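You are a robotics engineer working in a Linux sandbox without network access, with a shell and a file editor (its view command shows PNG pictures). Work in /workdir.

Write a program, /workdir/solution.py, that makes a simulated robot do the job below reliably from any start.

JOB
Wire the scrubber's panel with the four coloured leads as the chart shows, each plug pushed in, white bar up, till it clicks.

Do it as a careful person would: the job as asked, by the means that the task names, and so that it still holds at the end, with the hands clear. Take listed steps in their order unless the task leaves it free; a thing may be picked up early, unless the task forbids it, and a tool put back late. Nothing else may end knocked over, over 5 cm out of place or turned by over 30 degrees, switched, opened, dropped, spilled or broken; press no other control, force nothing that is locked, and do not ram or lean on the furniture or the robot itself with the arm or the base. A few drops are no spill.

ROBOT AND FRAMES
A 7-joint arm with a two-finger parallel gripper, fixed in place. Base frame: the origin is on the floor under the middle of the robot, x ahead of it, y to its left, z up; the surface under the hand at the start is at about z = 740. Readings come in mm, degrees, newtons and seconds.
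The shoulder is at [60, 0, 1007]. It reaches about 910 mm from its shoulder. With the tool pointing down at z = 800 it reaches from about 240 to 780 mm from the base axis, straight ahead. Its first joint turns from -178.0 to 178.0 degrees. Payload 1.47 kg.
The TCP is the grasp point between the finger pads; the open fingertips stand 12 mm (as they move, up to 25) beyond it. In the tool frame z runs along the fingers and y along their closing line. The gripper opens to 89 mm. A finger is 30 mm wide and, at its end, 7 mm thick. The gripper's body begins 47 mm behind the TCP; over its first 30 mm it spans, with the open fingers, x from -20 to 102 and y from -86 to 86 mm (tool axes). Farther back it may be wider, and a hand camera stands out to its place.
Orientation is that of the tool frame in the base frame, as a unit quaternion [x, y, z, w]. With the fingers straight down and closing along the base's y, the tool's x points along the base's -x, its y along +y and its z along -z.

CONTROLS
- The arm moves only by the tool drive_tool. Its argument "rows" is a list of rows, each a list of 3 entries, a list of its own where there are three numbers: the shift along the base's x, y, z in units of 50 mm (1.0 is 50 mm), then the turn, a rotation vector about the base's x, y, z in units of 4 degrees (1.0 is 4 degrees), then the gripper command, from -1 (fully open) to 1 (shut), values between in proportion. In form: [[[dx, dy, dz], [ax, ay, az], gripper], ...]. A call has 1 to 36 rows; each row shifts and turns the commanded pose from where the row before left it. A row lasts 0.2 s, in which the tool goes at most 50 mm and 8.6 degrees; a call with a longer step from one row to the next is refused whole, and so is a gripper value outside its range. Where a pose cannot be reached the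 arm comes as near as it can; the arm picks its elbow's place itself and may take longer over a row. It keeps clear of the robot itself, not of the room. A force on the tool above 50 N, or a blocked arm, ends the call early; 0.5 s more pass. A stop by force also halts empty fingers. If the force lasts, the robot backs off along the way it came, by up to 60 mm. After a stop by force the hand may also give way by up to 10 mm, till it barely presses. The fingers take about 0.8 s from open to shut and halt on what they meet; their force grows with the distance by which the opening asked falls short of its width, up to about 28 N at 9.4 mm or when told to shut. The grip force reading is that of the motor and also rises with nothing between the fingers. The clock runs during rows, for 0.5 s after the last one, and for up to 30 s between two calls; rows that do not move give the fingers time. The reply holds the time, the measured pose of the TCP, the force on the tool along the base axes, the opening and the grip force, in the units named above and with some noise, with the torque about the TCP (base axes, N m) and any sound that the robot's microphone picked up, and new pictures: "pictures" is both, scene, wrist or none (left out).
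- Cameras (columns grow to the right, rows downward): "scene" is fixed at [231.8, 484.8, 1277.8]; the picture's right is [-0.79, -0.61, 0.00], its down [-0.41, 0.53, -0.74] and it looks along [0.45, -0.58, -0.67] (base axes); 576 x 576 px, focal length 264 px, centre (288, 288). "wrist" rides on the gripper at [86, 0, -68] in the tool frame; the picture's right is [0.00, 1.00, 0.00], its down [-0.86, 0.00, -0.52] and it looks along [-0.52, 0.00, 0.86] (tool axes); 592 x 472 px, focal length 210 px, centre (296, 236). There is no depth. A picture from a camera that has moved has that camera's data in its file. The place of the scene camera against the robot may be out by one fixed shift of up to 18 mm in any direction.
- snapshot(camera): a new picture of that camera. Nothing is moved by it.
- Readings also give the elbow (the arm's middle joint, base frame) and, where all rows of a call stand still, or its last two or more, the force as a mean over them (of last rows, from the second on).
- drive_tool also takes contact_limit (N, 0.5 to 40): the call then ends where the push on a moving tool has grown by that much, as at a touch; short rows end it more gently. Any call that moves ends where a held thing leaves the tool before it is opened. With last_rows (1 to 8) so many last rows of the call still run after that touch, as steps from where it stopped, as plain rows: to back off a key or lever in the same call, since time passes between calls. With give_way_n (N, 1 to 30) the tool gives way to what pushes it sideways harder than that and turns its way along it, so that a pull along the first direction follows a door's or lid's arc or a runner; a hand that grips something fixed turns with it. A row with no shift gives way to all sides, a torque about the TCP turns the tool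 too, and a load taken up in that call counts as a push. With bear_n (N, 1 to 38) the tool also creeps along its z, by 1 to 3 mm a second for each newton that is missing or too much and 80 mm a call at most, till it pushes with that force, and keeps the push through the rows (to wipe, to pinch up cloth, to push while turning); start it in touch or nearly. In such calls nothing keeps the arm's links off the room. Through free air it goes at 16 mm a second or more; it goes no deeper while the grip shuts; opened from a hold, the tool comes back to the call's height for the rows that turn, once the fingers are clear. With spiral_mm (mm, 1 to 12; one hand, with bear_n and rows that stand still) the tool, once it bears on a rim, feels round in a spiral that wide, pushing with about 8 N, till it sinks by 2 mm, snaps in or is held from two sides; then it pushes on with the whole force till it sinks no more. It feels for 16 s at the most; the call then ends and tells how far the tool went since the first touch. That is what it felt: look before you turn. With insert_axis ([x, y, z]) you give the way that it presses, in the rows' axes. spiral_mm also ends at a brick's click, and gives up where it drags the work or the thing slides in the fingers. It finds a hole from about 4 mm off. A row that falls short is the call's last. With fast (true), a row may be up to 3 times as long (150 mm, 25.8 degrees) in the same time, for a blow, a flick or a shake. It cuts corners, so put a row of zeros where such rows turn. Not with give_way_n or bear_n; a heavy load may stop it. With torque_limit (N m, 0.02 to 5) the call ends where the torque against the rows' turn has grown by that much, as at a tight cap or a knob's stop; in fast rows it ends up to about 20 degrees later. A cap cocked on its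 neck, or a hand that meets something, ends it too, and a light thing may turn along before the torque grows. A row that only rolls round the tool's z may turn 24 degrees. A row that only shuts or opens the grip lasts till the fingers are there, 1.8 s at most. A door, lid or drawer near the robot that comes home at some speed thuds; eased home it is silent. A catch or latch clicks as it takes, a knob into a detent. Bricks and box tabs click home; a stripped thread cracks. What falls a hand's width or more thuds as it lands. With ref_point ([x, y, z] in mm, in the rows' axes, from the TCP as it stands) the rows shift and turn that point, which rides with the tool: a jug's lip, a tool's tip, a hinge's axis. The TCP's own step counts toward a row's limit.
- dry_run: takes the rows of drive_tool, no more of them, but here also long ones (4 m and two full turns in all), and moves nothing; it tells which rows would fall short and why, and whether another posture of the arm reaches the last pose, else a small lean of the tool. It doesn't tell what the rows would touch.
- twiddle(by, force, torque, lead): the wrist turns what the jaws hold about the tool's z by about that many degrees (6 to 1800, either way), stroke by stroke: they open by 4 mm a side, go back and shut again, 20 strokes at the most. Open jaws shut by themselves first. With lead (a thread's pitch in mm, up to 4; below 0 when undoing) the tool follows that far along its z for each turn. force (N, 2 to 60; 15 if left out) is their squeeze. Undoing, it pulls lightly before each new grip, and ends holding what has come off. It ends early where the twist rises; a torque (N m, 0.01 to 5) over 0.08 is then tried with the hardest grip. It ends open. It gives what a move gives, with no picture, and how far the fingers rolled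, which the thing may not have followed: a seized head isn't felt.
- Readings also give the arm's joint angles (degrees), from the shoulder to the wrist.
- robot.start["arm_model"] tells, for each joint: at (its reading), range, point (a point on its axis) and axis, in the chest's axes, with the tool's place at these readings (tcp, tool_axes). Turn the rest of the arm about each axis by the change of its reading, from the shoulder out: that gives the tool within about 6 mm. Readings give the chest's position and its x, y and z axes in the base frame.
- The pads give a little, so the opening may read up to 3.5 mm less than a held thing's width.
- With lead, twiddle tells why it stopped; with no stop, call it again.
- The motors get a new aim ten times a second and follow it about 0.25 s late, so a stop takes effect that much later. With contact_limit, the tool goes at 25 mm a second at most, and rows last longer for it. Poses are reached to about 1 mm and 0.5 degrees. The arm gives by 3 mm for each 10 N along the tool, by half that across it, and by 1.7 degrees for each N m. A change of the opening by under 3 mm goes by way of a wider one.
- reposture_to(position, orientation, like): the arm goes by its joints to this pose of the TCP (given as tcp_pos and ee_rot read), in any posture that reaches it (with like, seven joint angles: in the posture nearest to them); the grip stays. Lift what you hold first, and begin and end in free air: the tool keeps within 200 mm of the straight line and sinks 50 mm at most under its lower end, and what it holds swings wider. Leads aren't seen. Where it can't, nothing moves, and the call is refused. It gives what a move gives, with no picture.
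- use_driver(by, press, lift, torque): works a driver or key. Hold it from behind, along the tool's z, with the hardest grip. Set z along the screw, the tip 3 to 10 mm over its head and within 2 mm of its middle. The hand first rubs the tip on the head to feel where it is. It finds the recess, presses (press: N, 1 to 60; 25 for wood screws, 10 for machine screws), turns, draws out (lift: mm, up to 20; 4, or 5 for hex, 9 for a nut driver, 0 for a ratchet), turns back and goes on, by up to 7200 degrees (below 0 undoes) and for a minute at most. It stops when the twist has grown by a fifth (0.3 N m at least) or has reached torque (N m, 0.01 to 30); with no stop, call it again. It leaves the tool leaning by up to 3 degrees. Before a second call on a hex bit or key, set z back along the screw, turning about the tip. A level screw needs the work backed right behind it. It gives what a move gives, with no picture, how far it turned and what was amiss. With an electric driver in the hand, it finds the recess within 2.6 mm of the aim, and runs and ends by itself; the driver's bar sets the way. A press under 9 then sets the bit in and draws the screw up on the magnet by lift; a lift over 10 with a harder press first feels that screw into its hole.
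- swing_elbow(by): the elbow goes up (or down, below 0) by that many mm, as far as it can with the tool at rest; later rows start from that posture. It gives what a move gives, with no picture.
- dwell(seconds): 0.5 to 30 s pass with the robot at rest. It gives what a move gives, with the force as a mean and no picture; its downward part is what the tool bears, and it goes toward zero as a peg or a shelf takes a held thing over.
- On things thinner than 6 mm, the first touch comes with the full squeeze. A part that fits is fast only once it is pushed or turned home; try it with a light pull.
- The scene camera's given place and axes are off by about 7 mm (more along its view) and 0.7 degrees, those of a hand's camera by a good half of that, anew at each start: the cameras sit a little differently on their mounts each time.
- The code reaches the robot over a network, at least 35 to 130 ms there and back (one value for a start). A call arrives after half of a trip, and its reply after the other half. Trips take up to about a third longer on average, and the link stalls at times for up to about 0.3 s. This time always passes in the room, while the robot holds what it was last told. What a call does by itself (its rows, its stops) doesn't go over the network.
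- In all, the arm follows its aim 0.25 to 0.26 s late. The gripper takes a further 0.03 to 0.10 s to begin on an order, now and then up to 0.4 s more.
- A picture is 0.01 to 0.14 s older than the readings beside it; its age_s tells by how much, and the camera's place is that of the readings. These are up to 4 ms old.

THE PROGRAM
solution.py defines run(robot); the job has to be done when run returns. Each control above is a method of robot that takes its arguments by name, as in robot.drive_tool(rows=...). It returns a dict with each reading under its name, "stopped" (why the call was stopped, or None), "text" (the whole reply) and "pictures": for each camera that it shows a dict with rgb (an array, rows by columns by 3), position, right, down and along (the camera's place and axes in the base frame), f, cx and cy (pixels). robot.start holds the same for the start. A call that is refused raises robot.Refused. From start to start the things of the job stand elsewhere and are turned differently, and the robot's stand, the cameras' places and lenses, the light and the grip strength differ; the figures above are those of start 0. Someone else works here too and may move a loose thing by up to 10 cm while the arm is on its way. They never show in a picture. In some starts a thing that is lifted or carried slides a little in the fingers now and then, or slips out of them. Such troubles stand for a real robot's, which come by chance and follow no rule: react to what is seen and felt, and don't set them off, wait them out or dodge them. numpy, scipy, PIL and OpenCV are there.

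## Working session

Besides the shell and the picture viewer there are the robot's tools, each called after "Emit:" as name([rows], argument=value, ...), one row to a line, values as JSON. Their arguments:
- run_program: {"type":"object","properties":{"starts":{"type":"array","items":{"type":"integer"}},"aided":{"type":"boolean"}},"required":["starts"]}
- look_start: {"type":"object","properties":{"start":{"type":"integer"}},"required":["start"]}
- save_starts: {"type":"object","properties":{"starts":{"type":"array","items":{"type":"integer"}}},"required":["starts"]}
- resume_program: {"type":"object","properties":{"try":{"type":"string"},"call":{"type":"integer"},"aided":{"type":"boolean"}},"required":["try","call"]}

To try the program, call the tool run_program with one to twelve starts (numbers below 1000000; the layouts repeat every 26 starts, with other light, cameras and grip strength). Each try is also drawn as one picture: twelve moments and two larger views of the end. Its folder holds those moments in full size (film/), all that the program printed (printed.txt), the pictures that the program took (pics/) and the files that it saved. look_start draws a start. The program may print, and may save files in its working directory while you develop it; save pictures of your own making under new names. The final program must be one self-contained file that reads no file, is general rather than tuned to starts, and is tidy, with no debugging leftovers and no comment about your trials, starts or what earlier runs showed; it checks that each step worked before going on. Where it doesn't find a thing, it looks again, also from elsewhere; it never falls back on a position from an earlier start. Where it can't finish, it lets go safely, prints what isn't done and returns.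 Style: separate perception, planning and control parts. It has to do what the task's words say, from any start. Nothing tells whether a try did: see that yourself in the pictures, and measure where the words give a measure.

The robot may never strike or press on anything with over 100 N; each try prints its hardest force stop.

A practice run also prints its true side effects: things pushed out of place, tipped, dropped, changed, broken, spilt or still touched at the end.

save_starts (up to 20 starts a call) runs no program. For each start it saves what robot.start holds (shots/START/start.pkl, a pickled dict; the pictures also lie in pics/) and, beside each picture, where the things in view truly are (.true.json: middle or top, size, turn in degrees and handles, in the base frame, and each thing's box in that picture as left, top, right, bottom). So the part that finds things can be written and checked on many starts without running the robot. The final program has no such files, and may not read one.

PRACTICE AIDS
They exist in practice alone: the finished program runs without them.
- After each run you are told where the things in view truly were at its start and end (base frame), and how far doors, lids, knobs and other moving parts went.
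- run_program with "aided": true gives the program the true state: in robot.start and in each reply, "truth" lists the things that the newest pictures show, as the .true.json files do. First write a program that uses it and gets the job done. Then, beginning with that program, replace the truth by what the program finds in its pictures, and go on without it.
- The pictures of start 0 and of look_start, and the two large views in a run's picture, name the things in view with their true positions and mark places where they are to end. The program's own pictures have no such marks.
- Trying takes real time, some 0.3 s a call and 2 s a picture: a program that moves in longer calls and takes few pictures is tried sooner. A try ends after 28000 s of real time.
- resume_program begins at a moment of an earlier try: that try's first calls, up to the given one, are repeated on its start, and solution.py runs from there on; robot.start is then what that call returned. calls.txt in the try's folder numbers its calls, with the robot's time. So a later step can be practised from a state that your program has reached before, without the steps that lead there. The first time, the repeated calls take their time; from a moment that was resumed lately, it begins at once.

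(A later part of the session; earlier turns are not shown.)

```bash
cd /workdir && cat src/e_control.py; cat src/z_dev.py
```

```text
# ======================================================================================
# Control
# ======================================================================================

class Setback(Exception):
    """A step did not work out; the job goes on from a fresh look."""


class Arm:
    """Moves the hand between poses given in the panel's frame, and takes pictures."""

    def __init__(self, robot):
        self.robot, self.reply = robot, robot.start
        self.frame, self.mount = np.eye(4), np.eye(4)
        self.table_colour = None
        self.grip = -1.0
        self.snaps = self.pops = 0

    @property
    def hand(self):
        tool = np.eye(4)
        tool[:3, :3] = Rotation.from_quat(self.reply["ee_rot"]).as_matrix()
        tool[:3, 3] = self.reply["tcp_pos"]
        return inverse(self.frame) @ tool @ TOOL_IN_HAND

    @property
    def gap(self):
        return self.reply["finger_gap"]

    @property
    def side(self):
        return 1 if self.reply["joint angles"][6] > 0 else -1

    def _call(self, control, **arguments):
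        try:
            return control(**arguments)
        except self.robot.Refused as refusal:
            raise Setback(f"a call was refused: {refusal}") from refusal

    def _act(self, control, **arguments):
        self.reply = self._call(control, **arguments)
        heard = str(self.reply.get("heard", ""))
        self.snaps += heard.count("snap")
        self.pops += heard.count("pop")
        log_reply(self.reply)

    def _rows(self, waypoints, stride, turn):
        rows, here = [], self.frame @ self.hand
        for waypoint in waypoints:
            there = self.frame @ waypoint
            shift = there[:3, 3] - here[:3, 3]
            spin = Rotation.from_matrix(there[:3, :3] @ here[:3, :3].T).as_rotvec(degrees=True)
            count = int(np.ceil(max(np.linalg.norm(shift) / stride, np.linalg.norm(spin) / turn) - 1e-3))
            if count:
                rows += [[(shift / count / 50).tolist(), (spin / count / 4).tolist(), self.grip]] * count
                here = there
        return rows

    def _still(self, count):
        return [[[0, 0, 0], [0, 0, 0], self.grip]] * count

    def _drive(self, rows, **options):
        """Runs rows; returns whether they ran to their end."""
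        for first in range(0, len(rows), 36):
            self._act(self.robot.drive_tool, rows=rows[first:first + 36], **options)
            if self.reply["stopped"]:
                return False
        return True

    def can_follow(self, *waypoints):
        rows = self._rows(waypoints, 4000, 60) + self._still(1)
        return "short" not in self._call(self.robot.dry_run, rows=rows)["text"]

    def move(self, *waypoints, stride=36.0, **guard):
        """Goes along a way on which nothing should resist."""
        if not self._drive(self._rows(waypoints, stride, 7.0) + self._still(1), **guard):
            raise Setback(f"the arm was stopped: {self.reply['stopped']}")
        if distance(self.hand, waypoints[-1]) > 12:
            raise Setback("the arm fell short")

    def settle(self, target, tolerance, tries=4):
        """Goes to a pose nearby and takes out what is left of the error."""
        for _ in range(tries):
            error = inverse(target) @ self.hand
            turn = np.degrees(Rotation.from_matrix(error[:3, :3]).magnitude())
            if np.abs(error[:3, 3]).max() < tolerance and turn < 1.5 * tolerance:
                return
            self.move(target, stride=6.0)

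    def feel(self, target, force, stride):
        """Goes slowly toward a pose until something resists with this force."""
        self._drive(self._rows([target], stride, 2.0) + self._still(1), contact_limit=force)

    def open(self, gap, wait=True):
        self.grip = float(np.clip(1 - 2 * gap / FULL_GAP, -1, 1))
        if wait:
            self._drive(self._still(2))

    def shut(self):
        self.open(0)

    def wind_wrist(self, side, bearing):
        """Goes to the plain posture at this bearing (base frame), high up, with the wrist on this side."""
        place = pose([SHOULDER[0], 0, TABLE_Z + 260], bearing) @ pose([380, 0, 0])
        self._drive(self._rows([inverse(self.frame) @ place @ pose(yaw=35 * self.side)], 36.0, 7.0))
        tool = place @ pose(yaw=35 * side) @ TOOL_IN_HAND
        self._act(self.robot.reposture_to, position=tool[:3, 3].tolist(),
                  orientation=Rotation.from_matrix(tool[:3, :3]).as_quat().tolist(),
                  like=[bearing, -5, 0, 115, 0, 70, 145 * side])

    def view_of(self, picture):
        view = View(picture, self.gap)
        view.camera = inverse(self.frame) @ view.reported @ self.mount
        if self.table_colour is not None:
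            view.sort_colours(self.table_colour)
        return view

    def look(self):
        self._drive(self._still(1), pictures="wrist")
        log_view(self)
        return self.view_of(self.reply["pictures"]["wrist"])


class Job:
    """Finds the panel, reads the chart, and then looks, plans and acts until all plugs are in."""

    MOST_STEPS = 40
    GUARD = 7.0         # N: less than it takes to pull a plug out
    PUSH = 20.0         # N: enough to push a plug home

    def __init__(self, robot):
        self.robot, self.arm = robot, Arm(robot)
        self.wiring = None
        self.views = []
        self.table = Table({}, [], {})
        self.clicked = set()
        self.failures = []
        self.way_back = []

    @property
    def reach(self):
        return Reach(self.arm.frame, self.arm.side)

    def travel(self, hand, side, *onward):
        """Goes over the panel's height to a pose from which the arm can go on to the others."""
        arm = self.arm

        def route():
            return [shifted(end, [0, 0, max(0, SAFE_Z - end[2, 3])]) for end in (arm.hand, hand)] + [hand]

        if side != arm.side or not arm.can_follow(*route(), *onward):
            log("   wind wrist", side, "was", arm.side)
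            arm.move(route()[0])
            arm.wind_wrist(side, self.reach.bearing(hand[:3, 3]) + heading(arm.frame))
            if not arm.can_follow(*route(), *onward):
                raise Setback("out of reach")
        arm.move(*route())

    # ---- Looking ----

    def look_from(self, viewpoints):
        """Pictures from those of the camera's places (x, y, z, yaw, pitch) that the arm gets to."""
        views = []
        self.arm.open(FULL_GAP, wait=False)
        for *camera, yaw, pitch in viewpoints:
            hand = self.reach.viewpoint(np.array(camera, float), yaw, pitch)
            try:
                if hand is not None:
                    self.travel(hand, self.arm.side)
                    views.append(self.arm.look())
            except Setback as setback:
                print("No picture from there:", setback)
        return views

    def find_panel(self):
        """Seeks the panel from where the hand is and, failing that, from all around."""
        arm = self.arm
        if self.measure_panel(arm.look()):
            return
        for bearing in (0, 40, -40, 80, -80):
            arm.wind_wrist(arm.side, bearing)
            arm.move(inverse(arm.frame) @ pose([SHOULDER[0], 0, TABLE_Z + 320], bearing) @ pose([380, 0, 0], 0, 12))
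            if self.measure_panel(arm.look()):
                return
        raise Setback("the panel was not found")

    def measure_panel(self, view):
        """If the view shows the panel, looks at it closely and takes it for the frame of all poses."""
        arm, side = self.arm, self.arm.side
        rough, score = search_panel(view)
        log("panel rough", rough[:3, 3], heading(rough), score)
        if score < 0.35:
            return False
        arm.frame = rough
        views = self.look_from([(-190, 0, 250, 0, 12)])
        rough, score = search_panel(views[0]) if views else (rough, 0)
        log("panel rough", rough[:3, 3], heading(rough), score)
        if score < 0.45:
            return False
        arm.frame = rough
        views += self.look_from([(-130, 150 * side, 215, -10 * side, 0), (-170, -170 * side, 210, 45 * side, 10),
                                 (-200, 0, 170, 10 * side, 35)])
        fit = calibrate(views, rough)
        log_fit(fit)
        if fit.agreement < 0.7 or len(views) < 3:
            return False
        arm.frame, arm.mount = fit.panel, fit.mount
        for view in views:
            view.camera = fit.camera(view)
        arm.table_colour = table_colour(views)
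        return True

    def find_wiring(self):
        for viewpoint in ((-70, 0, 320, 0, 42), (-130, 80, 300, 0, 48), (-130, -80, 300, 0, 48),
                          (-40, 0, 300, 0, 55), (-100, 0, 360, 0, 35)):
            for view in self.look_from([viewpoint]):
                self.wiring = read_chart(view)
                log("wiring", self.wiring)
            if self.wiring:
                return
        raise Setback("the chart could not be read")

    def unfinished(self):
        return [socket for socket in range(len(SOCKET_Y)) if socket not in self.clicked]

    def survey(self, effort):
        """Looks along the panel where work is left; with more effort, more widely and from elsewhere."""
        ys = [plug.place[1] for plug in self.table.loose] + [SOCKET_Y[socket] for socket in self.unfinished()]
        if effort or not self.views:
            ys = [-340 - 50 * min(effort, 3), 340 + 50 * min(effort, 3)]
        low, high = (min(ys) - 40, max(ys) + 40) if ys and not self.arm.pops else (min(ys + [-290]), max(ys + [290]))
        count = max(3, int(np.ceil((high - low) / 170)) + 1)
        ys = (low + high) / 2 + np.linspace(-0.5, 0.5, count) * max(high - low, 220)
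        if abs(self.arm.hand[1, 3] - ys[0]) > abs(self.arm.hand[1, 3] - ys[-1]):
            ys = ys[::-1]
        xs, z = ((-220, -120), 240) if effort < 2 else (((-90, -180), 200), ((-200, -330), 260))[effort % 2]
        views = self.look_from([(xs[(index + effort) % 2], y, z, 0, 0) for index, y in enumerate(ys)])
        if len(views) < 2:
            raise Setback("the table could not be looked over")
        self.views = views
        seated = self.check_sockets()
        loose = []
        for colour in COLOURS:
            count = sum(wanted == colour and socket not in seated for socket, wanted in enumerate(self.wiring))
            loose += find_plugs(views, colour, count, seated, self.table.loose) if count else []
        self.table = Table(map_leads(views), loose, seated)
        log_table(self)

    def check_sockets(self):
        """Returns the plugs in the sockets, and ceases to trust those that may have come loose."""
        seated = {socket: plug for socket, plug in {**self.table.seated, **find_seated(self.views, self.wiring)}.items()
                  if plug}
        loosened = {socket for socket in self.clicked
                    if socket not in seated or seated[socket].place[0] < -PLUG_FRONT - 3}
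        self.clicked = self.clicked - loosened if len(loosened) >= self.arm.pops else set()
        self.arm.pops = 0
        return seated

    # ---- Handling ----

    def aim(self, grasp):
        """Takes a close look at the plug; returns the grasp, set right by what that shows."""
        old = grasp.plug
        patch = Patch(self.arm.look(), old.colour, old.place)
        alone, cost = refine_plug([patch], old.pose, [15, 15, 0, 0, 0, 30])
        log("   close", describe(Plug(old.colour, alone, 1 - cost / patch.blank_cost())))
        if cost > 0.55 * patch.blank_cost() or distance(alone, old.pose) > 5:
            raise Setback("the plug is no longer where it was")
        new = refine_plug([patch] + patches_of(self.views, old.colour, old.place)[:2], alone, [5, 5, 3, 10, 10, 10])[0]
        change = pose(new[:3, 3] * [1, 1, 0], heading(new)) @ inverse(pose(old.place * [1, 1, 0], heading(old.pose)))
        return replace(grasp, plug=replace(old, pose=new), hand=change @ grasp.hand)

    def take_hold(self, step):
        """Comes down on the step's grasp and shuts the fingers; returns the grasp as it came out."""
        arm, grasp = self.arm, step.grasp
        arm.open(grasp.gap, wait=False)
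        above = [0, 0, 65 if grasp.hand[2, 3] < 50 else 40]
        self.travel(shifted(grasp.hand, above), step.side, grasp.hand, *step.path)
        if grasp.part != "cable" and step.kind != "press":
            grasp = self.aim(grasp)
        arm.settle(shifted(grasp.hand, above), 1.0, tries=2)
        arm.feel(grasp.hand, self.GUARD, stride=5)
        log("   down", (arm.hand[:3, 3] - grasp.hand[:3, 3]).round(1))
        if arm.hand[2, 3] - grasp.hand[2, 3] > 5:
            raise Setback("something is under the fingers")
        if not arm.reply["stopped"]:
            arm.settle(grasp.hand, 1.2, tries=1)
        arm.shut()
        grasp = replace(grasp, hand=arm.hand)
        log("   gap", arm.gap, arm.reply["grip_force"], "held", grasp.held[:3, 3].round(1))
        thinnest, thickest = grasp.thickness
        if not thinnest <= arm.gap <= thickest:
            raise Setback(f"the fingers did not close on the plug's {grasp.part} alone")
        return grasp

    def carry(self, path):
        """Follows a path with the plug; a cable that snags stops the hand."""
        for index, hand in enumerate(path):
            if not index or distance(hand, path[index - 1]) > 1 or not np.allclose(hand, path[index - 1], atol=0.02):
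                self.way_back.append(hand)
        self.arm.move(*path, stride=20, contact_limit=self.GUARD)

    def push_home(self, socket, held):
        """Pushes the plug along its socket; returns whether it clicked or is hard home."""
        arm = self.arm
        snaps, home = arm.snaps, socket_pose(socket)[0, 3]
        arm.feel(shifted(arm.hand, [home - (arm.hand @ held)[0, 3] + 12, 0, 0]), self.PUSH, stride=2)
        short = home - (arm.hand @ held)[0, 3]
        fingertips = transform(arm.hand, corners((FINGER_HALF_WIDTH,), (0,), (-FINGER_LENGTH, -FINGER_LENGTH + 22)))
        log("   pushed", ((arm.hand @ held)[:3, 3] - socket_pose(socket)[:3, 3]).round(1), "snap", arm.snaps - snaps, "fingers", fingertips[:, 0].max().round(1))
        return arm.snaps > snaps or (arm.reply["stopped"] and short < 1.5 and fingertips[:, 0].max() < -2)

    def insert(self, grasp, socket):
        """Carries the plug to its socket, lines it up by sight and pushes it in."""
        arm, held, before = self.arm, grasp.held, before_socket(socket)
        around = Surroundings(self.table, grasp.plug)
        path = [plug @ inverse(held) for plug in carrying_path(grasp.hand @ held, before)]
        self.carry(path)
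        for y, z in ((0, 0), (0, 2.5), (0, -2.5), (2.5, 0), (-2.5, 0)):
            held = measure_held(arm.look(), grasp.plug.colour, arm.hand, held)
            if held is None:
                raise Setback("the plug is no longer in the fingers")
            entered = shifted(socket_pose(socket), [-6, 0, 0]) @ inverse(held)
            if around.collides(entered, 22.0) or self.reach.slack(entered, arm.side) < -3:
                raise Setback("the plug has slid too far in the fingers")
            start = shifted(before, [0, y, z]) @ inverse(held)
            arm.settle(start, 0.6)
            log("   at", ((arm.hand @ held)[:3, 3] - before[:3, 3]).round(1), "held", held[:3, 3].round(1))
            clicked = self.push_home(socket, held)
            if clicked or (arm.hand @ held)[0, 3] > -PLUG_FRONT - 7:
                return clicked
            arm.move(start, stride=5)
        raise Setback("the plug would not go in")

    def put_back(self):
        """Takes a plug that is still in the fingers back to where it was picked up."""
        arm = self.arm
        grasp, *passed = self.way_back
        if arm.gap > 10 and arm.hand[2, 3] > grasp[2, 3] + 8:
            lifted = passed[0]
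            risen = shifted(arm.hand, [0, 0, max(0, lifted[2, 3] - arm.hand[2, 3])])
            arm.move(*[shifted(risen, [min(0, -60 - risen[0, 3]), 0, 0])] * (distance(risen, lifted) > 30), lifted,
                     stride=20, contact_limit=2 * self.GUARD)
            arm.feel(shifted(grasp, [0, 0, 1.5]), self.GUARD, stride=5)

    def let_go(self):
        """Opens the fingers a little and takes the hand up."""
        arm = self.arm
        if arm.grip > 0.99:
            arm.open(arm.gap + 9)
        clear = shifted(arm.hand, 22 * arm.hand[:3, 2] - [2, 0, 0])
        arm.move(clear, shifted(clear, [-8, 0, max(0, SAFE_Z - 30 - clear[2, 3])]), stride=20)

    def do_step(self, step):
        log_step(step, self.arm)
        grasp = self.take_hold(step)
        if step.socket is None:
            self.way_back = [grasp.hand] * (step.kind == "lay")
            self.carry(step.path)
            grasp.plug.pose[:] = step.grasp.plug.pose[:] = self.arm.hand @ grasp.held
            return
        self.way_back = [grasp.hand] * (step.kind == "insert")
        clicked = self.insert(grasp, step.socket) if step.kind == "insert" else self.push_home(step.socket, grasp.held)
        self.table.loose = [plug for plug in self.table.loose if plug is not step.grasp.plug]
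        self.table.seated[step.socket] = replace(grasp.plug, pose=socket_pose(step.socket))
        self.way_back = []
        if not clicked:
            raise Setback("the plug is in its socket but has not clicked")
        self.clicked.add(step.socket)

    def attempt(self, step):
        """Does a step and leaves the hand empty and up, whatever happens."""
        self.way_back = []
        try:
            self.do_step(step)
        except Setback as setback:
            print(f"Setback with a {step.grasp.plug.colour} plug: {setback}")
            self.failures.append(step.grasp.hand)
            if len(self.way_back) > 1:
                self.put_back()
        finally:
            self.let_go()

    def next_step(self):
        planner = Planner(self.reach, self.table, self.wiring, self.failures)
        presses = (planner.pressing(socket) for socket in self.unfinished() if socket in self.table.seated)
        return next((step for step in presses if step), None) or planner.next_step()

    def wire(self):
        effort = 0
        for _ in range(self.MOST_STEPS):
            try:
                all_were_in = not self.unfinished()
                self.survey(effort)
                if all_were_in and not self.unfinished():
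                    return
                missing = len(SOCKET_Y) - len(self.table.seated) - len(self.table.loose)
                step = self.next_step() if effort or not missing else None
                effort = int(missing > 0) if step else effort + 1
                if step:
                    self.attempt(step)
            except Setback as setback:
                print("Setback:", setback)
                effort += 1
            if effort > 5:
                return

    def run(self):
        try:
            self.find_panel()
            self.find_wiring()
            self.wire()
        except Setback as setback:
            print("Cannot go on:", setback)
        if self.unfinished():
            print("Not done: no plug is home in", ", ".join(SOCKET_NAMES[socket] for socket in self.unfinished()))
        else:
            print("All eight plugs are home.")


def run(robot):
    Job(robot).run()


# DEV
import pickle as _pickle
_views = []


def describe(plug):
    return "%s %s yaw %.1f pitch %.1f roll %.1f match %.2f" % (
        plug.colour, plug.place.round(1), heading(plug.pose), plug.pitch, plug.roll, plug.match)


def log(*items):
    print(*items)


_n = [0]


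def log_reply(reply):
    if reply.get("heard") or reply["stopped"]:
        print("      t", reply["time_s"], "heard", reply.get("heard"), "stop", str(reply["stopped"])[:90], reply["contact_force"])


def log_view(arm):
    _views.append((arm.reply["pictures"]["wrist"]["position"], arm.gap, arm.reply["time_s"]))


def log_fit(fit):
    print("panel", fit.panel[:3, 3].round(2), round(heading(fit.panel), 2), "mount", fit.mount[:3, 3].round(2),
          Rotation.from_matrix(fit.mount[:3, :3]).as_rotvec(degrees=True).round(2), "agreement", round(fit.agreement, 2))


_surveys = []


def log_table(job):
    n = len(_views)
    print("SURVEY", len(_surveys), "views", n - len(job.views), "to", n - 1, "t", job.arm.reply["time_s"], "seated", sorted(job.table.seated), "clicked", sorted(job.clicked))
    for plug in job.table.loose:
        print("   plug", describe(plug))
    _surveys.append(dict(first=n - len(job.views), last=n - 1, side=job.arm.side, failures=list(job.failures),
                         loose=[(p.colour, p.pose.copy(), p.match) for p in job.table.loose],
                         seated={s: (p.colour, p.pose.copy(), p.match) for s, p in job.table.seated.items()}))
    _pickle.dump(dict(views=_views, surveys=_surveys, frame=job.arm.frame, mount=job.arm.mount, tc=job.arm.table_colour, wiring=job.wiring), open("dev.pkl", "wb"))


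def log_step(step, arm):
    g = step.grasp
    print("STEP", step.kind, g.plug.colour, g.part, "->", step.socket, "side", step.side, "gap", g.gap, "cost %.1f/%.1f" % (g.cost, step.cost),
          "hand", g.hand[:3, 3].round(), Rotation.from_matrix(g.hand[:3, :3]).as_euler("ZYX", degrees=True).round(),
          "to", step.path and step.path[-1][:3, 3].round(), "t", arm.reply["time_s"])
```

```bash
cd /workdir && ls runs/ && ls runs/009_start21 && grep -E "^(panel|STEP|Setb|No pic|Cannot)|pop" runs/009_start21/printed.txt | cut -c1-200; cat x1.py
```

```text
003_start0
004_start0
005_start0
006_start0
007_start21
008_start0
009_start13
009_start21
009_start24
009_start4
010_start21
011_start21
calls.txt
dev.pkl
film
film.png
pics
printed.txt
solution.py
panel rough [610.1 272.2 740. ] 44.99248518536163 0.7613176733027278
panel rough [612.3 264.5 740. ] 44.91818511601877 0.8224679222054954
panel [618.02 263.59 740.03] 45.02 mount [-6.52  1.93  0.73] [-0.22 -0.09  0.2 ] agreement 0.99
STEP insert red body -> 0 side -1 gap 36.0 cost 0.0/0.0 hand [-74. 149.  26.] [-15.   0.   0.] to [-39. 290.  59.] t 42.6
Setback with a red plug: the plug would not go in
STEP insert green body -> 5 side 1 gap 36.0 cost 0.0/0.5 hand [-52.  -6.  26.] [0. 0. 0.] to [-38. -75.  59.] t 152.5
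STEP insert red body -> 3 side 1 gap 36.0 cost 0.0/0.0 hand [-101.   60.   26.] [-21.   0.   0.] to [-39.  25.  59.] t 214.5
STEP insert red body -> 0 side 1 gap 36.0 cost 0.0/0.0 hand [-65. 145.  26.] [11.  0.  0.] to [-39. 290.  59.] t 286.0
STEP insert blue body -> 4 side 1 gap 36.0 cost 2.3/2.3 hand [-45. 234.  29.] [  5. -14.  -0.] to [-44. -25.  62.] t 348.4
Setback with a blue plug: the plug would not go in
STEP insert blue body -> 4 side -1 gap 36.0 cost 0.0/2.5 hand [-55. 185.  27.] [-37.   0.   0.] to [-40. -25.  58.] t 458.6
Setback with a blue plug: the plug would not go in
STEP insert blue body -> 4 side -1 gap 36.0 cost 0.8/2.3 hand [-58. 187.  28.] [-37.  -8.   0.] to [-43. -25.  59.] t 582.2
STEP insert blue body -> 1 side 1 gap 36.0 cost 7.3/7.8 hand [-104.   76.   34.] [85.  0.  0.] to [-43. 190.  56.] t 652.1
STEP insert yellow body -> 2 side 1 gap 36.0 cost 3.2/4.6 hand [ -43. -303.   32.] [39. -8. -8.] to [-41.  75.  64.] t 717.2
Setback with a yellow plug: out of reach
STEP insert yellow body -> 2 side 1 gap 36.0 cost 2.4/4.7 hand [ -40. -301.   30.] [38.  0. -8.] to [-38.  75.  62.] t 748.6
Setback with a yellow plug: out of reach
STEP insert yellow body -> 2 side 1 gap 36.0 cost 3.8/4.7 hand [ -45. -304.   33.] [ 40. -14.  -8.] to [-44.  75.  65.] t 779.0
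Setback with a yellow plug: out of reach
STEP insert yellow body -> 2 side 1 gap 36.0 cost 4.4/5.1 hand [ -46. -305.   33.] [ 41. -20.  -9.] to [-46.  75.  66.] t 809.3
Setback with a yellow plug: out of reach
STEP insert yellow body -> 2 side 1 gap 36.0 cost 5.3/5.3 hand [ -45. -300.   34.] [ 40.  -8. -15.] to [-42.  75.  67.] t 838.7
Setback with a yellow plug: out of reach
STEP insert yellow body -> 2 side 1 gap 31.0 cost 5.5/5.5 hand [ -42. -299.   31.] [ 38.   0. -15.] to [-38.  75.  64.] t 869.3
Setback with a yellow plug: out of reach
STEP insert yellow body -> 2 side 1 gap 36.0 cost 5.9/5.9 hand [ -47. -301.   35.] [ 42. -14. -15.] to [-44.  75.  68.] t 898.6
Setback with a yellow plug: out of reach
STEP insert yellow body -> 2 side 1 gap 36.0 cost 6.5/6.5 hand [ -48. -303.   36.] [ 44. -19. -16.] to [-46.  75.  69.] t 929.0
Setback with a yellow plug: out of reach
STEP insert yellow body -> 2 side 1 gap 36.0 cost 3.2/8.6 hand [ -43. -303.   32.] [39. -8. -8.] to [-41.  75.  65.] t 961.4
Setback with a yellow plug: out of reach
STEP insert yellow body -> 2 side 1 gap 36.0 cost 2.4/8.7 hand [ -40. -301.   30.] [38.  0. -8.] to [-38.  75.  62.] t 993.5
Setback with a yellow plug: out of reach
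STEP insert yellow body -> 2 side 1 gap 36.0 cost 6.0/6.0 hand [ -46. -301.   32.] [ 38.   0. -15.] to [-43.  75.  65.] t 1025.8
Setback with a yellow plug: out of reach
STEP insert yellow body -> 2 side 1 gap 36.0 cost 3.8/8.8 hand [ -45. -305.   33.] [ 40. -14.  -8.] to [-44.  75.  65.] t 1055.8
Setback with a yellow plug: out of reach
STEP insert yellow body -> 2 side 1 gap 36.0 cost 4.4/9.2 hand [ -46. -306.   33.] [ 41. -20.  -9.] to [-46.  75.  66.] t 1087.9
Setback with a yellow plug: out of reach
STEP insert yellow body -> 2 side 1 gap 36.0 cost 5.3/9.3 hand [ -45. -300.   34.] [ 40.  -8. -15.] to [-42.  75.  67.] t 1118.8
Setback with a yellow plug: out of reach
STEP insert yellow body -> 2 side 1 gap 31.0 cost 5.5/9.5 hand [ -42. -299.   31.] [ 38.   0. -15.] to [-38.  75.  65.] t 1148.9
Setback with a yellow plug: out of reach
STEP insert yellow body -> 2 side 1 gap 36.0 cost 5.9/9.9 hand [ -47. -302.   35.] [ 42. -14. -15.] to [-44.  75.  68.] t 1180.5
Setback with a yellow plug: out of reach
STEP insert yellow body -> 2 side 1 gap 36.0 cost 6.5/10.5 hand [ -49. -303.   36.] [ 44. -19. -16.] to [-46.  75.  69.] t 1211.9
Setback with a yellow plug: out of reach
STEP insert green body -> 7 side 1 gap 36.0 cost 2.0/10.8 hand [ -62. -118.   30.] [ 22. -20.   0.] to [ -46. -290.   62.] t 1243.9
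STEP drag yellow cable -> None side 1 gap 22.0 cost 7.9/19.6 hand [ -68. -323.   28.] [ 39.   0. -10.] to [-138. -295.   29.] t 1306.3
STEP drag yellow cable -> None side 1 gap 22.0 cost 6.2/19.1 hand [-150. -317.   25.] [50.  0.  0.] to [-253. -299.   26.] t 1351.8
STEP insert yellow body -> 2 side 1 gap 36.0 cost 0.0/0.0 hand [-217. -250.   26.] [62.  0.  0.] to [-39.  75.  58.] t 1396.6
STEP lay yellow body -> None side 1 gap 31.0 cost 8.3/16.0 hand [-112. -201.   26.] [119.   0.   0.] to [ -60. -170.   29.] t 1456.0
STEP insert yellow body -> 6 side 1 gap 36.0 cost 0.0/0.0 hand [ -75. -156.   26.] [-45.   0.   0.] to [ -39. -190.   59.] t 1497.0
def run(robot):
    job,a=prepared(robot); socket=4; held=pose([5,-0.5,-17.2],0,-3.6); home=socket_pose(socket)[:3,3]
    S=lambda t:show(a,t,held,home)
    S('start')
    start=before_socket(socket)@inverse(held)
    a.settle(start,0.6); S('settled')
    for i in range(9):
        a._drive([[ (a.frame[:3,0]*2.5/50).tolist(),[0,0,0],1.0]]+a._still(1),contact_limit=20); S('step')
    a.move(start,stride=5); S('back'); a.settle(start,0.6); S('settled')
    a._drive(a._rows([shifted(a.hand,[8,0,0])],2,2)+a._still(1),contact_limit=20); S('8 guarded')
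    a.move(start,stride=5); S('back'); a.settle(start,0.6); S('settled')
    a._drive(a._rows([shifted(a.hand,[8,0,0])],2,2)+a._still(1)); S('8 plain')
    a.settle(shifted(start,[8,0,0]),0.5); S('settled')
    a._drive(a._still(4),bear_n=20,spiral_mm=4,insert_axis=a.frame[:3,0].tolist()); S('spiral'); print(a.reply['text'])
```

```bash
cd /workdir && head -c 1500 runs/009_start21/calls.txt; echo; cat runs/010_start21/printed.txt | cut -c1-260 | head -40; echo ----; cat runs/011_start21/printed.txt | cut -c1-400 | head -60; sed -n 1,400p runs/009_start21/printed.txt | grep -n -A32 "STEP insert blue body -> 4 side 1" | cut -c1-200
```

```text
1 0.8 s drive_tool
2 3.4 s dry_run
3 6.2 s drive_tool
4 7.0 s drive_tool
5 9.2 s dry_run
6 11.3 s drive_tool
7 12.1 s drive_tool
8 12.2 s dry_run
9 15.0 s drive_tool
10 15.8 s drive_tool
11 15.9 s dry_run
12 18.1 s drive_tool
13 18.9 s drive_tool
14 19.2 s dry_run
15 21.2 s drive_tool
16 22.0 s drive_tool
17 23.9 s dry_run
18 27.3 s drive_tool
19 28.0 s drive_tool
20 28.2 s dry_run
21 30.1 s drive_tool
22 30.9 s drive_tool
23 31.1 s dry_run
24 33.0 s drive_tool
25 33.8 s drive_tool
26 34.0 s dry_run
27 36.0 s drive_tool
28 36.7 s drive_tool
29 36.9 s dry_run
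30 39.1 s drive_tool
31 39.8 s drive_tool
32 40.2 s dry_run
33 41.8 s drive_tool
34 42.6 s drive_tool
35 63.0 s dry_run
36 67.4 s drive_tool
37 68.2 s drive_tool
38 69.6 s drive_tool
39 73.2 s drive_tool
40 74.5 s drive_tool
41 85.8 s drive_tool
42 86.6 s drive_tool
43 87.9 s drive_tool
44 90.3 s drive_tool
45 91.7 s drive_tool
46 92.5 s drive_tool
47 93.8 s drive_tool
48 97.8 s drive_tool
49 99.2 s drive_tool
50 99.9 s drive_tool
51 101.5 s drive_tool
52 104.2 s drive_tool
53 105.6 s drive_tool
54 106.4 s drive_tool
55 107.8 s drive_tool
56 111.2 s drive_tool
57 112.5 s drive_tool
58 113.3 s drive_tool
59 114.9 s drive_tool
60 118.5 s drive_tool
61 119.9 s drive_tool
62 127.7 s drive_tool
63 131.1 s drive_tool
64 132.3 s drive_tool
65 134.2 s drive_tool
66 134.4 s dry_run
67 136.8 s drive_tool
68 137.6 s drive_tool
69 137.8 s dry_run
70 139.9 s drive_tool
71 140.7 s drive_tool
72 140.8 s dry_run
73 142.8 s drive_tool
74 
start t 104.2 [-22.6   5.2  -0.4] [1.3 1.2 0. ] F [ 0.7  0.3 -0.6] gap 22.3 J [174, -82, -91, 102, -81, 88, -130]
settled t 105.2 [-20.9  -0.2   0.8] [ 0.  -0.4 -0. ] F [1.1 0.1 0.5] gap 22.3 J [173, -82, -91, 104, -82, 87, -129]
step t 106.1 [-18.1  -0.6   0.6] [ 0.  -0.4 -0. ] F [ 0.1 -0.4  0.2] gap 22.3 J [173, -82, -91, 103, -82, 87, -129]
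step t 107.1 [-16.2  -0.5   0.5] [ 0.  -0.4 -0. ] F [-0.4 -0.5 -0.3] gap 22.3 J [174, -82, -91, 102, -82, 87, -129]
step t 108.1 [-13.   -0.3   0.6] [ 0.  -0.4 -0. ] F [0.1 0.4 0.1] gap 22.3 J [174, -82, -91, 102, -82, 87, -130]
step t 109.1 [-10.5  -0.4   0.8] [ 0.  -0.4 -0. ] F [ 0.1  0.1 -0.8] gap 22.3 J [174, -82, -91, 101, -82, 87, -130]
step t 110.1 [-9.   0.2 -0.3] [ 0.  -0.1 -0. ] F [-2.4  0.1 -1.6] gap 22.3 J [175, -82, -91, 100, -82, 87, -130]
step t 111.1 [-7.   0.1 -0.2] [ 0.2 -0.   0.1] F [-4.7  2.  -1.9] gap 22.3 J [175, -82, -91, 100, -82, 87, -131]
step t 112.0 [-6.6  0.2 -0.2] [0.3 0.1 0.1] F [-6.5  1.8 -0.9] gap 22.3 J [175, -82, -91, 100, -82, 87, -131]
step t 113.0 [-5.9  0.4 -0. ] [-0.2  0.2  0.3] F [-7.6  3.1 -2.2] gap 22.3 J [175, -82, -91, 99, -82, 87, -131]
step t 114.0 [-5.7  0.4 -0.1] [-0.1  0.3  0.4] F [-10.1   4.9  -0.7] gap 22.3 J [176, -82, -91, 99, -81, 87, -131]
back t 115.6 [-17.4  -5.3   1.4] [-0.5 -0.7 -0.2] F [-0.3 -0.7 -0.4] gap 22.3 J [173, -81, -91, 103, -82, 87, -129]
settled t 118.8 [-20.6  -0.1   1. ] [ 0.   0.  -0.1] F [-0.6 -0.5 -0.5] gap 22.3 J [173, -81, -91, 103, -81, 87, -129]
8 guarded t 120.3 [-13.5  -0.1   0.4] [ 0.   0.  -0.1] F [0.1 0.4 0. ] gap 22.3 J [174, -81, -91, 101, -81, 87, -130]
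back t 121.5 [-20.6   0.2  -0. ] [ 0.   0.  -0.1] F [ 0.4 -0.3 -0.2] gap 22.3 J [173, -81, -91, 103, -81, 87, -129]
settled t 123.5 [-20.5   0.2   0.8] [0.  0.3 0.2] F [-0.4  0.  -0.3] gap 22.3 J [173, -81, -91, 103, -81, 87, -129]
8 plain t 125.1 [-13.    0.3   0.9] [0.  0.1 0.3] F [-0.4  0.2 -0.1] gap 22.3 J [174, -81, -91, 101, -81, 87, -130]
settled t 125.1 [-13.    0.3   0.9] [0.  0.1 0.3] F [-0.4  0.2 -0.1] gap 22.3 J [174, -81, -91, 101, -81, 87, -130]
spiral t 135.0 [-7.   0.5 -0.1] [-0.2  0.4  0.4] F [-4.9  2.9 -1.3] gap 22.3 J [175, -81, -92, 99, -81, 87, -131]
time_s: 135.0
tcp_pos: [395.8, 452.3, 797.8]
ee_rot: [-0.381, 0.925, 0.002, -0.005]
contact_force: [-5.5, -1.4, -1.3]
mean force: [-5.03, -1.52, -0.98]
torque: [-0.06, 0.04, 0.09]
finger_gap: 22.3
grip_force: 27.0
joint angles: [175.4, -81.0, -91.7, 99.1, -80.7, 86.9, -130.6]
elbow: [353.2, 30.1, 1051.2]
out of reach, approached as far as the arm can: row 4 (row 4: joint 1 at its end (1 is at the shoulder); short by 0.0 mm and 0.0 degrees)
joints allow a turn about the tool's z of: [300.0, -40.0]
the tool went since the first touch: [0.9, 0.7, 0.0]
chest position: [-0.2, 0.0, 1007.0]
chest axes: [[1.0, 0.0, 0.0001], [0.0, 1.0, 0.0], [-0.0001, 0.0, 1.0]]
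----
start t 567.0 [ -2.5 160.6 125.4] [-0.2  4.7  0.2] F [ 0.7  0.3 -0.4] gap 88.0 J [-14, 43, 70, 94, -41, 75, -162]
settled t 577.8 [-21.1  -0.2   0.5] [ 0.  -0.3 -0.2] F [-2.1  0.1  2.8] gap 89.3 J [-27, 53, 60, 99, -53, 57, -172]
step t 579.2 [-18.3   0.4  -0.2] [-0.1 -0.2  0.3] F [-1.5  1.5  1.3] gap 88.5 J [-26, 54, 60, 98, -53, 58, -173]
step t 580.6 [-15.5   0.1   0.4] [0.1 0.  0.3] F [-0.1  0.8  1.7] gap 87.9 J [-26, 54, 60, 97, -53, 58, -173]
step t 582.0 [-13.5   0.2   0.7] [ 0.1 -0.2  0.2] F [-0.1 -0.7  2.6] gap 87.9 J [-25, 54, 60, 97, -53, 58, -173]
step t 583.3 [-10.6   0.7   0.5] [ 0.1 -0.3  0.2] F [-1.1  0.6  2. ] gap 87.9 J [-25, 54, 60, 96, -53, 58, -173]
step t 584.7 [-8.   0.7  0.9] [ 0.1 -0.   0.1] F [-2.1  0.1  2.5] gap 87.9 J [-24, 54, 60, 95, -53, 59, -173]
step t 586.3 [-4.8  0.6  0.6] [ 0.1 -0.4  0.1] F [-0.9  0.6  2.3] gap 87.9 J [-24, 55, 60, 95, -53, 58, -173]
step t 587.5 [-3.2  0.8  0.2] [ 0.1 -0.2 -0.1] F [-2.2  0.5  3.1] gap 88.7 J [-23, 55, 59, 94, -53, 59, -173]
step t 588.7 [-0.8 -0.1  0.6] [ 0.1 -0.4 -0. ] F [-3.3 -0.1  2.7] gap 88.4 J [-23, 55, 59, 94, -53, 59, -173]
step t 589.9 [ 1.8 -0.3  0.8] [-0.  -0.   0.1] F [-2.3 -0.6  3.6] gap 88.4 J [-22, 56, 59, 93, -53, 60, -173]
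back t 591.7 [-21.    0.8  -0.7] [ 0.4 -0.3  0. ] F [-0.1 -0.4  2.1] gap 88.0 J [-26, 53, 60, 99, -53, 57, -173]
settled t 592.7 [-20.8   0.2   0.3] [-0.1  0.2  0.3] F [-0.3  0.1  0.3] gap 87.5 J [-26, 53, 60, 98, -52, 58, -173]
8 guarded t 594.2 [-12.7   0.4   1.1] [-0.2  0.1  0.4] F [-1.6  0.2  0.7] gap 87.5 J [-25, 54, 60, 96, -52, 59, -173]
back t 595.5 [-21.   -0.1   0.2] [-0.1 -0.3  0. ] F [-0.6  0.  -1.3] gap 87.5 J [-26, 53, 60, 99, -53, 57, -172]
settled t 595.5 [-21.   -0.1   0.2] [-0.1 -0.3  0. ] F [-0.6  0.  -1.3] gap 87.5 J [-26, 53, 60, 99, -53, 57, -172]
8 plain t 597.0 [-13.7  -0.5   0.8] [-0.1 -0.2 -0.1] F [-1.1  0.5  0.6] gap 87.5 J [-25, 54, 60, 97, -53, 58, -173]
settled t 598.0 [-13.3   0.1   0.2] [-0.1  0.2 -0.5] F [-1.3 -0.4  1.8] gap 88.1 J [-24, 53, 59, 97, -53, 58, -172]
      t 616.0 heard None stop stopped in row 4: it sank and bears again, or is held from two sides; the commanded pose i [-1.2, -1.6, 0.5]
spiral t 616.0 [10.4  1.   6.8] [ 8.3  4.4 -3.9] F [-2.  -0.3  0.5] gap 87.9 J [-21, 64, 68, 86, -65, 74, -176]
time_s: 616.0
tcp_pos: [629.7, 242.6, 804.0]
ee_rot: [-0.45, 0.892, -0.033, 0.009]
contact_force: [-1.2, -1.6, 0.5]
mean force: [-5.48, -5.45, 1.53]
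torque: [-0.01, -0.01, -0.04]
finger_gap: 87.9
grip_force: 0.1
joint angles: [-20.7, 63.8, 68.4, 86.2, -65.0, 73.5, -176.5]
elbow: [331.3, -53.6, 1120.9]
joints allow a turn about the tool's z of: [360.0, 0.0]
the tool went since the first touch: [3.2, 7.0, 6.1]
chest position: [-0.1, 0.0, 1007.0]
chest axes: [[1.0, 0.0, 0.0], [0.0, 1.0, 0.0], [0.0, 0.0, 1.0]]
stopped in row 4: it sank and bears again, or is held from two sides; the commanded pose is now the measured one
143:STEP insert blue body -> 4 side 1 gap 36.0 cost 2.3/2.3 hand [-45. 234.  29.] [  5. -14.  -0.] to [-44. -25.  62.] t 348.4
144-   close blue [-34.1 234.7   8.6] yaw 5.3 pitch 1.4 roll 4.6 match 0.82
145-   down [ 0.2  1.4 -0.3]
146-   gap 22.0 26.6 held [  6.    0.  -23.5]
147-   in hand: off [-0.9 -0.1  2. ] farther -5.6 pitch 4.5
148-   at [ 0.5 -0.1 -0. ] held [  2.6  -0.3 -19. ]
149-      t 393.8 heard None stop stopped in row 10: the force on the tool changed by as much as was asked; the commanded po [-2.0, -1.4, -0.1]
150-   pushed [-15.2  -0.5  -1. ] snap 0 fingers -13.8
151-   in hand: off [ 2.3 -0.1 -2.4] farther -0.2 pitch 4.0
152-   at [ 0.2 -0.3  3. ] held [  2.5  -0.6 -19.1]
153-      t 399.6 heard None stop stopped in row 9: the force on the tool changed by as much as was asked; the commanded pos [-2.6, -1.4, -0.2]
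154-   pushed [-15.   -1.2   2.2] snap 0 fingers -13.6
155-   in hand: off [ 2.7  0.  -2.7] farther 0.2 pitch 5.0
156-   at [ 0.  -0.4 -2.3] held [  2.5  -0.8 -19.1]
157-      t 407.5 heard None stop stopped in row 9: the force on the tool changed by as much as was asked; the commanded pos [-2.7, -1.7, 0.9]
158-   pushed [-15.1  -1.4  -1.5] snap 0 fingers -13.8
159-   in hand: off [ 2.3  0.6 -2.2] farther -0.3 pitch 3.4
160-   at [-0.2  2.4 -0.5] held [  2.5  -0.4 -19.1]
161-      t 414.4 heard None stop stopped in row 10: the force on the tool changed by as much as was asked; the commanded po [-0.5, -2.4, -0.3]
162-   pushed [-15.2   1.5  -0.4] snap 0 fingers -13.8
163-   in hand: off [ 2.5  0.  -2.6] farther 0.0 pitch 4.4
164-   at [-0.3 -2.3  0.1] held [  2.5  -0.5 -19.1]
165-      t 420.3 heard None stop stopped in row 9: the force on the tool changed by as much as was asked; the commanded pos [-1.7, -2.7, -0.6]
166-   pushed [-15.5  -3.7  -0.6] snap 0 fingers -14.1
167-Setback with a blue plug: the plug would not go in
168-      socket 0 [-0.7  0.1  0.1] -0.1 match 0.9 2
169-      socket 3 [-1.3  0.4 -0.3] 2.0 match 0.92 2
170-      socket 5 [-0.7  0.2 -0. ] 1.5 match 0.94 1
171-SURVEY 5 views 57 to 62 t 458.6 seated [0, 3, 5] clicked [0, 3, 5]
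172-   plug yellow [ -33.7 -300.1    8.5] yaw 38.6 pitch 1.5 roll -0.3 match 0.84
173-   plug yellow [  29.5 -381.9    8.5] yaw 38.2 pitch 0.3 roll -0.1 match 0.75
174-   plug green [ -49.8 -112.3    8.2] yaw 21.2 pitch 1.0 roll 3.8 match 0.79
175-   plug blue [-51.  181.5   9.4] yaw -37.2 pitch -3.6 roll -1.1 match 0.80
```

View /workdir/runs/009_start21/film.png

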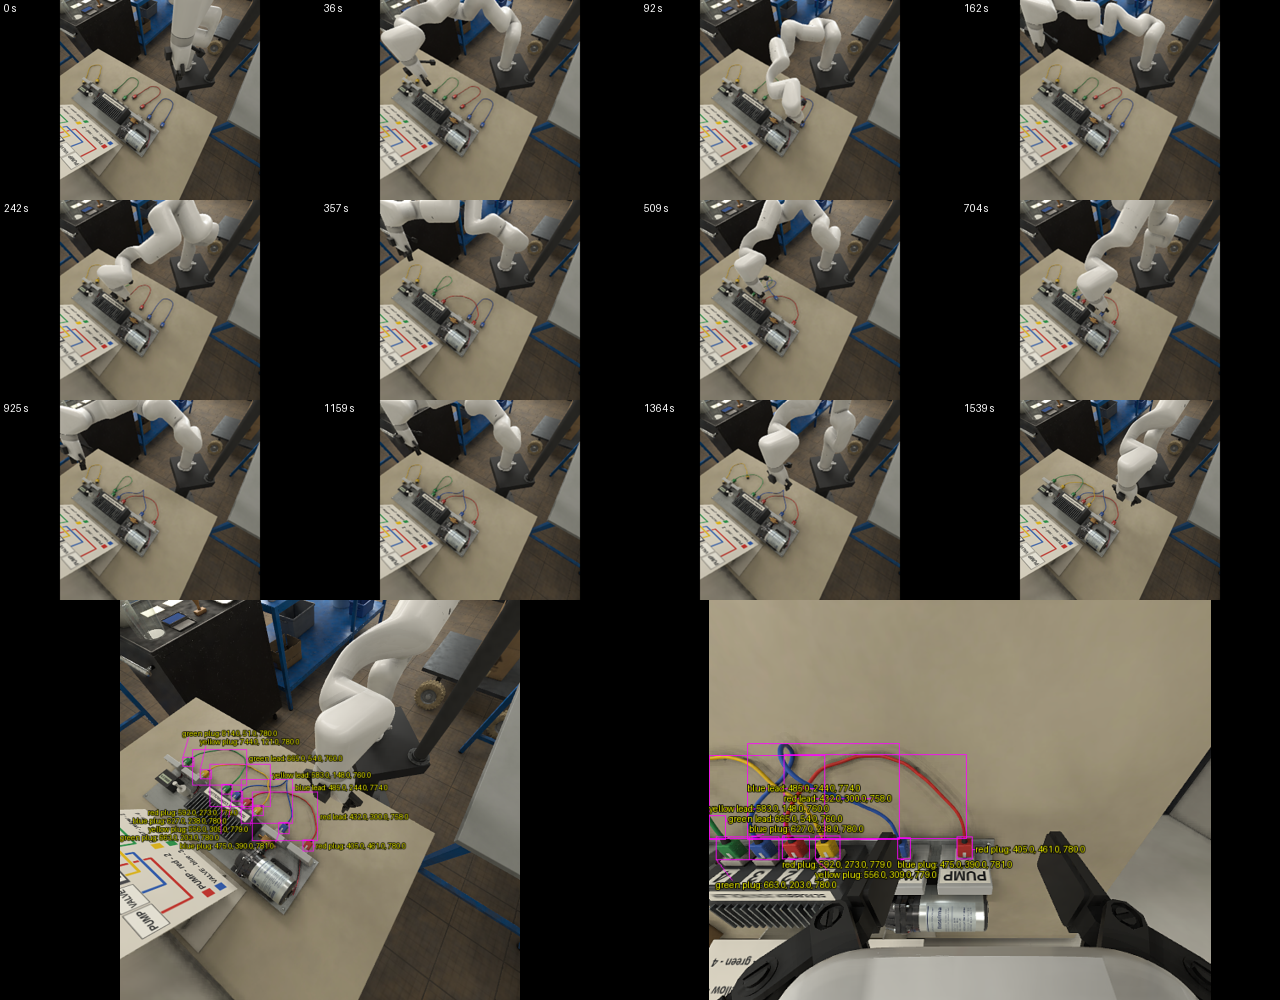

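```bash
cd /workdir && sed -n 1,45p runs/009_start24/printed.txt | cut -c1-200; sed -n 33,52p runs/009_start24/calls.txt; grep -A26 "STEP insert blue body -> 4 side -1 gap 36.0 cost 0.0" runs/009_start21/printed.txt | cut -c1-220
```

```text
panel rough [ 579.5 -159.2  740. ] 0.12644799587057173 0.6897980695077749
panel rough [ 575.4 -151.3  740. ] 0.24191171681141746 0.8434215629600348
panel [ 573.51 -149.92  740.49] -0.01 mount [0.26 1.1  0.  ] [0.52 0.1  0.18] agreement 1.0
wiring ('red', 'blue', 'yellow', 'red', 'blue', 'green', 'yellow', 'green')
SURVEY 0 views 6 to 11 t 43.9 seated [] clicked []
   plug red [-68.7  48.5   8.3] yaw -16.2 pitch 0.5 roll 3.4 match 0.87
   plug red [-38.1 147.9   8.5] yaw -16.5 pitch 0.5 roll 1.2 match 0.86
   plug yellow [-115.8 -189.9    9.2] yaw 18.3 pitch -1.8 roll 0.9 match 0.90
   plug yellow [-147.1  -90.6    8.8] yaw 18.2 pitch 0.3 roll 2.5 match 0.87
   plug green [ -59.8 -115.     8.7] yaw 7.1 pitch -0.1 roll 1.7 match 0.88
   plug green [ -50.  -218.3    8.9] yaw 7.8 pitch 0.3 roll 2.6 match 0.87
   plug blue [-171.1  292.9    8.6] yaw 30.1 pitch -0.5 roll 1.6 match 0.91
   plug blue [-120.3  202.2    8.7] yaw 29.6 pitch -0.7 roll 1.9 match 0.89
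      option red 0 regret 0.4 cover 0.0 0.0
      option red 3 regret 1.4 cover 0.0 0.0
      option yellow 2 regret 6.9 cover 0.0 1.5
      option yellow 6 regret 3.8 cover 0.0 0.5
      option green 5 regret 5.7 cover 0.0 0.5
      option green 7 regret 1.7 cover 0.0 0.5
      option blue 1 regret 19.5 cover 0.0 0.0
      option blue 4 regret 0.0 cover 0.0 1.8
STEP insert red body -> 0 side -1 gap 36.0 cost 0.0/0.4 hand [-43. 149.  26.] [-17.   0.   0.] to [-38. 290.  59.] t 43.9
   close red [-38.2 147.8   8.5] yaw -16.4 pitch 0.5 roll 1.2 match 0.86
   down [ 0.2 -0.5 -0.8]
   gap 22.0 21.6 held [  5.4   0.  -18.4]
   in hand: off [ 2.  -0.5 -1.1] farther -1.3 pitch -4.2
   at [-0.  -0.8  0.9] held [  5.8  -0.5 -18. ]
      t 94.2 heard snap stop stopped in row 16: the force on the tool changed by as much as was asked; the commanded po [-1.7, -1.0, 1.0]
   pushed [-0.4 -0.5  0.7] snap 1 fingers -2.7
      socket 0 [-0.8  0.   0.1] -0.1 match 0.9 2
SURVEY 1 views 14 to 18 t 111.7 seated [0] clicked [0]
   plug red [-65.3  51.4   8.2] yaw -40.9 pitch -0.3 roll 2.4 match 0.87
   plug yellow [-147.1  -90.8    8.5] yaw 18.2 pitch 0.1 roll 2.2 match 0.88
   plug yellow [-115.6 -190.1    8.8] yaw 18.6 pitch -1.2 roll 2.9 match 0.88
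   plug green [ -50.1 -218.8    8.3] yaw 7.4 pitch 0.4 roll 1.7 match 0.88
   plug green [ -59.6 -115.4    8.4] yaw 7.0 pitch 0.3 roll 0.4 match 0.87
   plug blue [-172.   293.5    8.8] yaw 24.6 pitch 0.0 roll -1.0 match 0.61
      socket 0 [-0.7 -0.2  0.3] -0.3 match 0.93 2
SURVEY 2 views 19 to 25 t 142.5 seated [0] clicked [0]
   plug red [-65.5  51.5   8.1] yaw -40.6 pitch -0.7 roll 2.8 match 0.88
   plug yellow [-115.7 -190.     8.8] yaw 18.5 pitch -0.9 roll 1.8 match 0.88
   plug yellow [-147.2  -90.6    8.7] yaw 18.1 pitch -0.1 roll 1.8 match 0.87
   plug green [ -60.  -115.2    8.3] yaw 6.9 pitch 0.1 roll 1.1 match 0.88
   plug green [ -50.2 -218.6    8.4] yaw 7.6 pitch 0.8 roll 1.1 match 0.88
   plug blue [-172.1  293.7    8.3] yaw 25.2 pitch -0.6 roll 1.1 match 0.61
33 43.1 s drive_tool
34 43.9 s drive_tool
35 62.6 s dry_run
36 65.2 s drive_tool
37 66.0 s drive_tool
38 67.3 s drive_tool
39 68.3 s drive_tool
40 71.7 s drive_tool
41 73.1 s drive_tool
42 85.2 s drive_tool
43 86.0 s drive_tool
44 87.3 s drive_tool
45 88.3 s drive_tool
46 89.3 s drive_tool
47 90.3 s drive_tool
48 94.2 s drive_tool
49 95.4 s drive_tool
50 97.0 s drive_tool
51 97.0 s dry_run
52 98.8 s drive_tool
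STEP insert blue body -> 4 side -1 gap 36.0 cost 0.0/2.5 hand [-55. 185.  27.] [-37.   0.   0.] to [-40. -25.  58.] t 458.6
   wind wrist -1 was 1
   close blue [-51.2 181.7   9.4] yaw -37.3 pitch -3.6 roll -1.1 match 0.83
   down [0.2 0.3 1.6]
   gap 22.3 26.6 held [  5.1   0.  -17. ]
   in hand: off [ 2.6 -0.5 -2.6] farther 0.0 pitch 0.6
   at [-0.5  0.4 -0.2] held [  5.   -0.7 -17.2]
      t 512.9 heard None stop stopped in row 12: the force on the tool changed by as much as was asked; the commanded po [-1.0, -1.2, 0.3]
   pushed [-10.3  -0.   -1.3] snap 0 fingers -12.0
   in hand: off [ 2.   0.3 -1.7] farther -1.0 pitch -0.3
   at [-0.4 -0.1  3. ] held [  5.1  -0.5 -17.1]
      t 519.6 heard None stop stopped in row 12: the force on the tool changed by as much as was asked; the commanded po [-0.1, -0.5, -1.8]
   pushed [-9.9 -0.2  1.4] snap 0 fingers -11.6
   in hand: off [ 1.7  0.4 -1.8] farther -1.1 pitch 0.1
   at [ 0.4  0.  -2.4] held [  5.   -0.2 -17.2]
      t 528.2 heard None stop stopped in row 11: the force on the tool changed by as much as was asked; the commanded po [-1.1, -1.9, -0.8]
   pushed [-10.3  -0.6  -2. ] snap 0 fingers -11.9
   in hand: off [ 2.2  0.1 -2. ] farther -0.6 pitch 0.0
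   at [ 0.3  2.6 -0.3] held [  5.   -0.3 -17.1]
      t 536.6 heard None stop stopped in row 11: the force on the tool changed by as much as was asked; the commanded po [-2.1, -1.7, -0.5]
   pushed [-10.2   1.8  -2. ] snap 0 fingers -11.9
   in hand: off [ 2.3 -0.  -2.5] farther -0.2 pitch 0.4
   at [ 1.2 -2.4  0.4] held [  4.8  -0.5 -17.3]
      t 546.2 heard None stop stopped in row 11: the force on the tool changed by as much as was asked; the commanded po [-0.5, -0.2, -0.8]
   pushed [-10.   -2.4  -0.6] snap 0 fingers -11.6
Setback with a blue plug: the plug would not go in
      socket 0 [-0.9  0.2  0. ] 0.8 match 0.9 2
```

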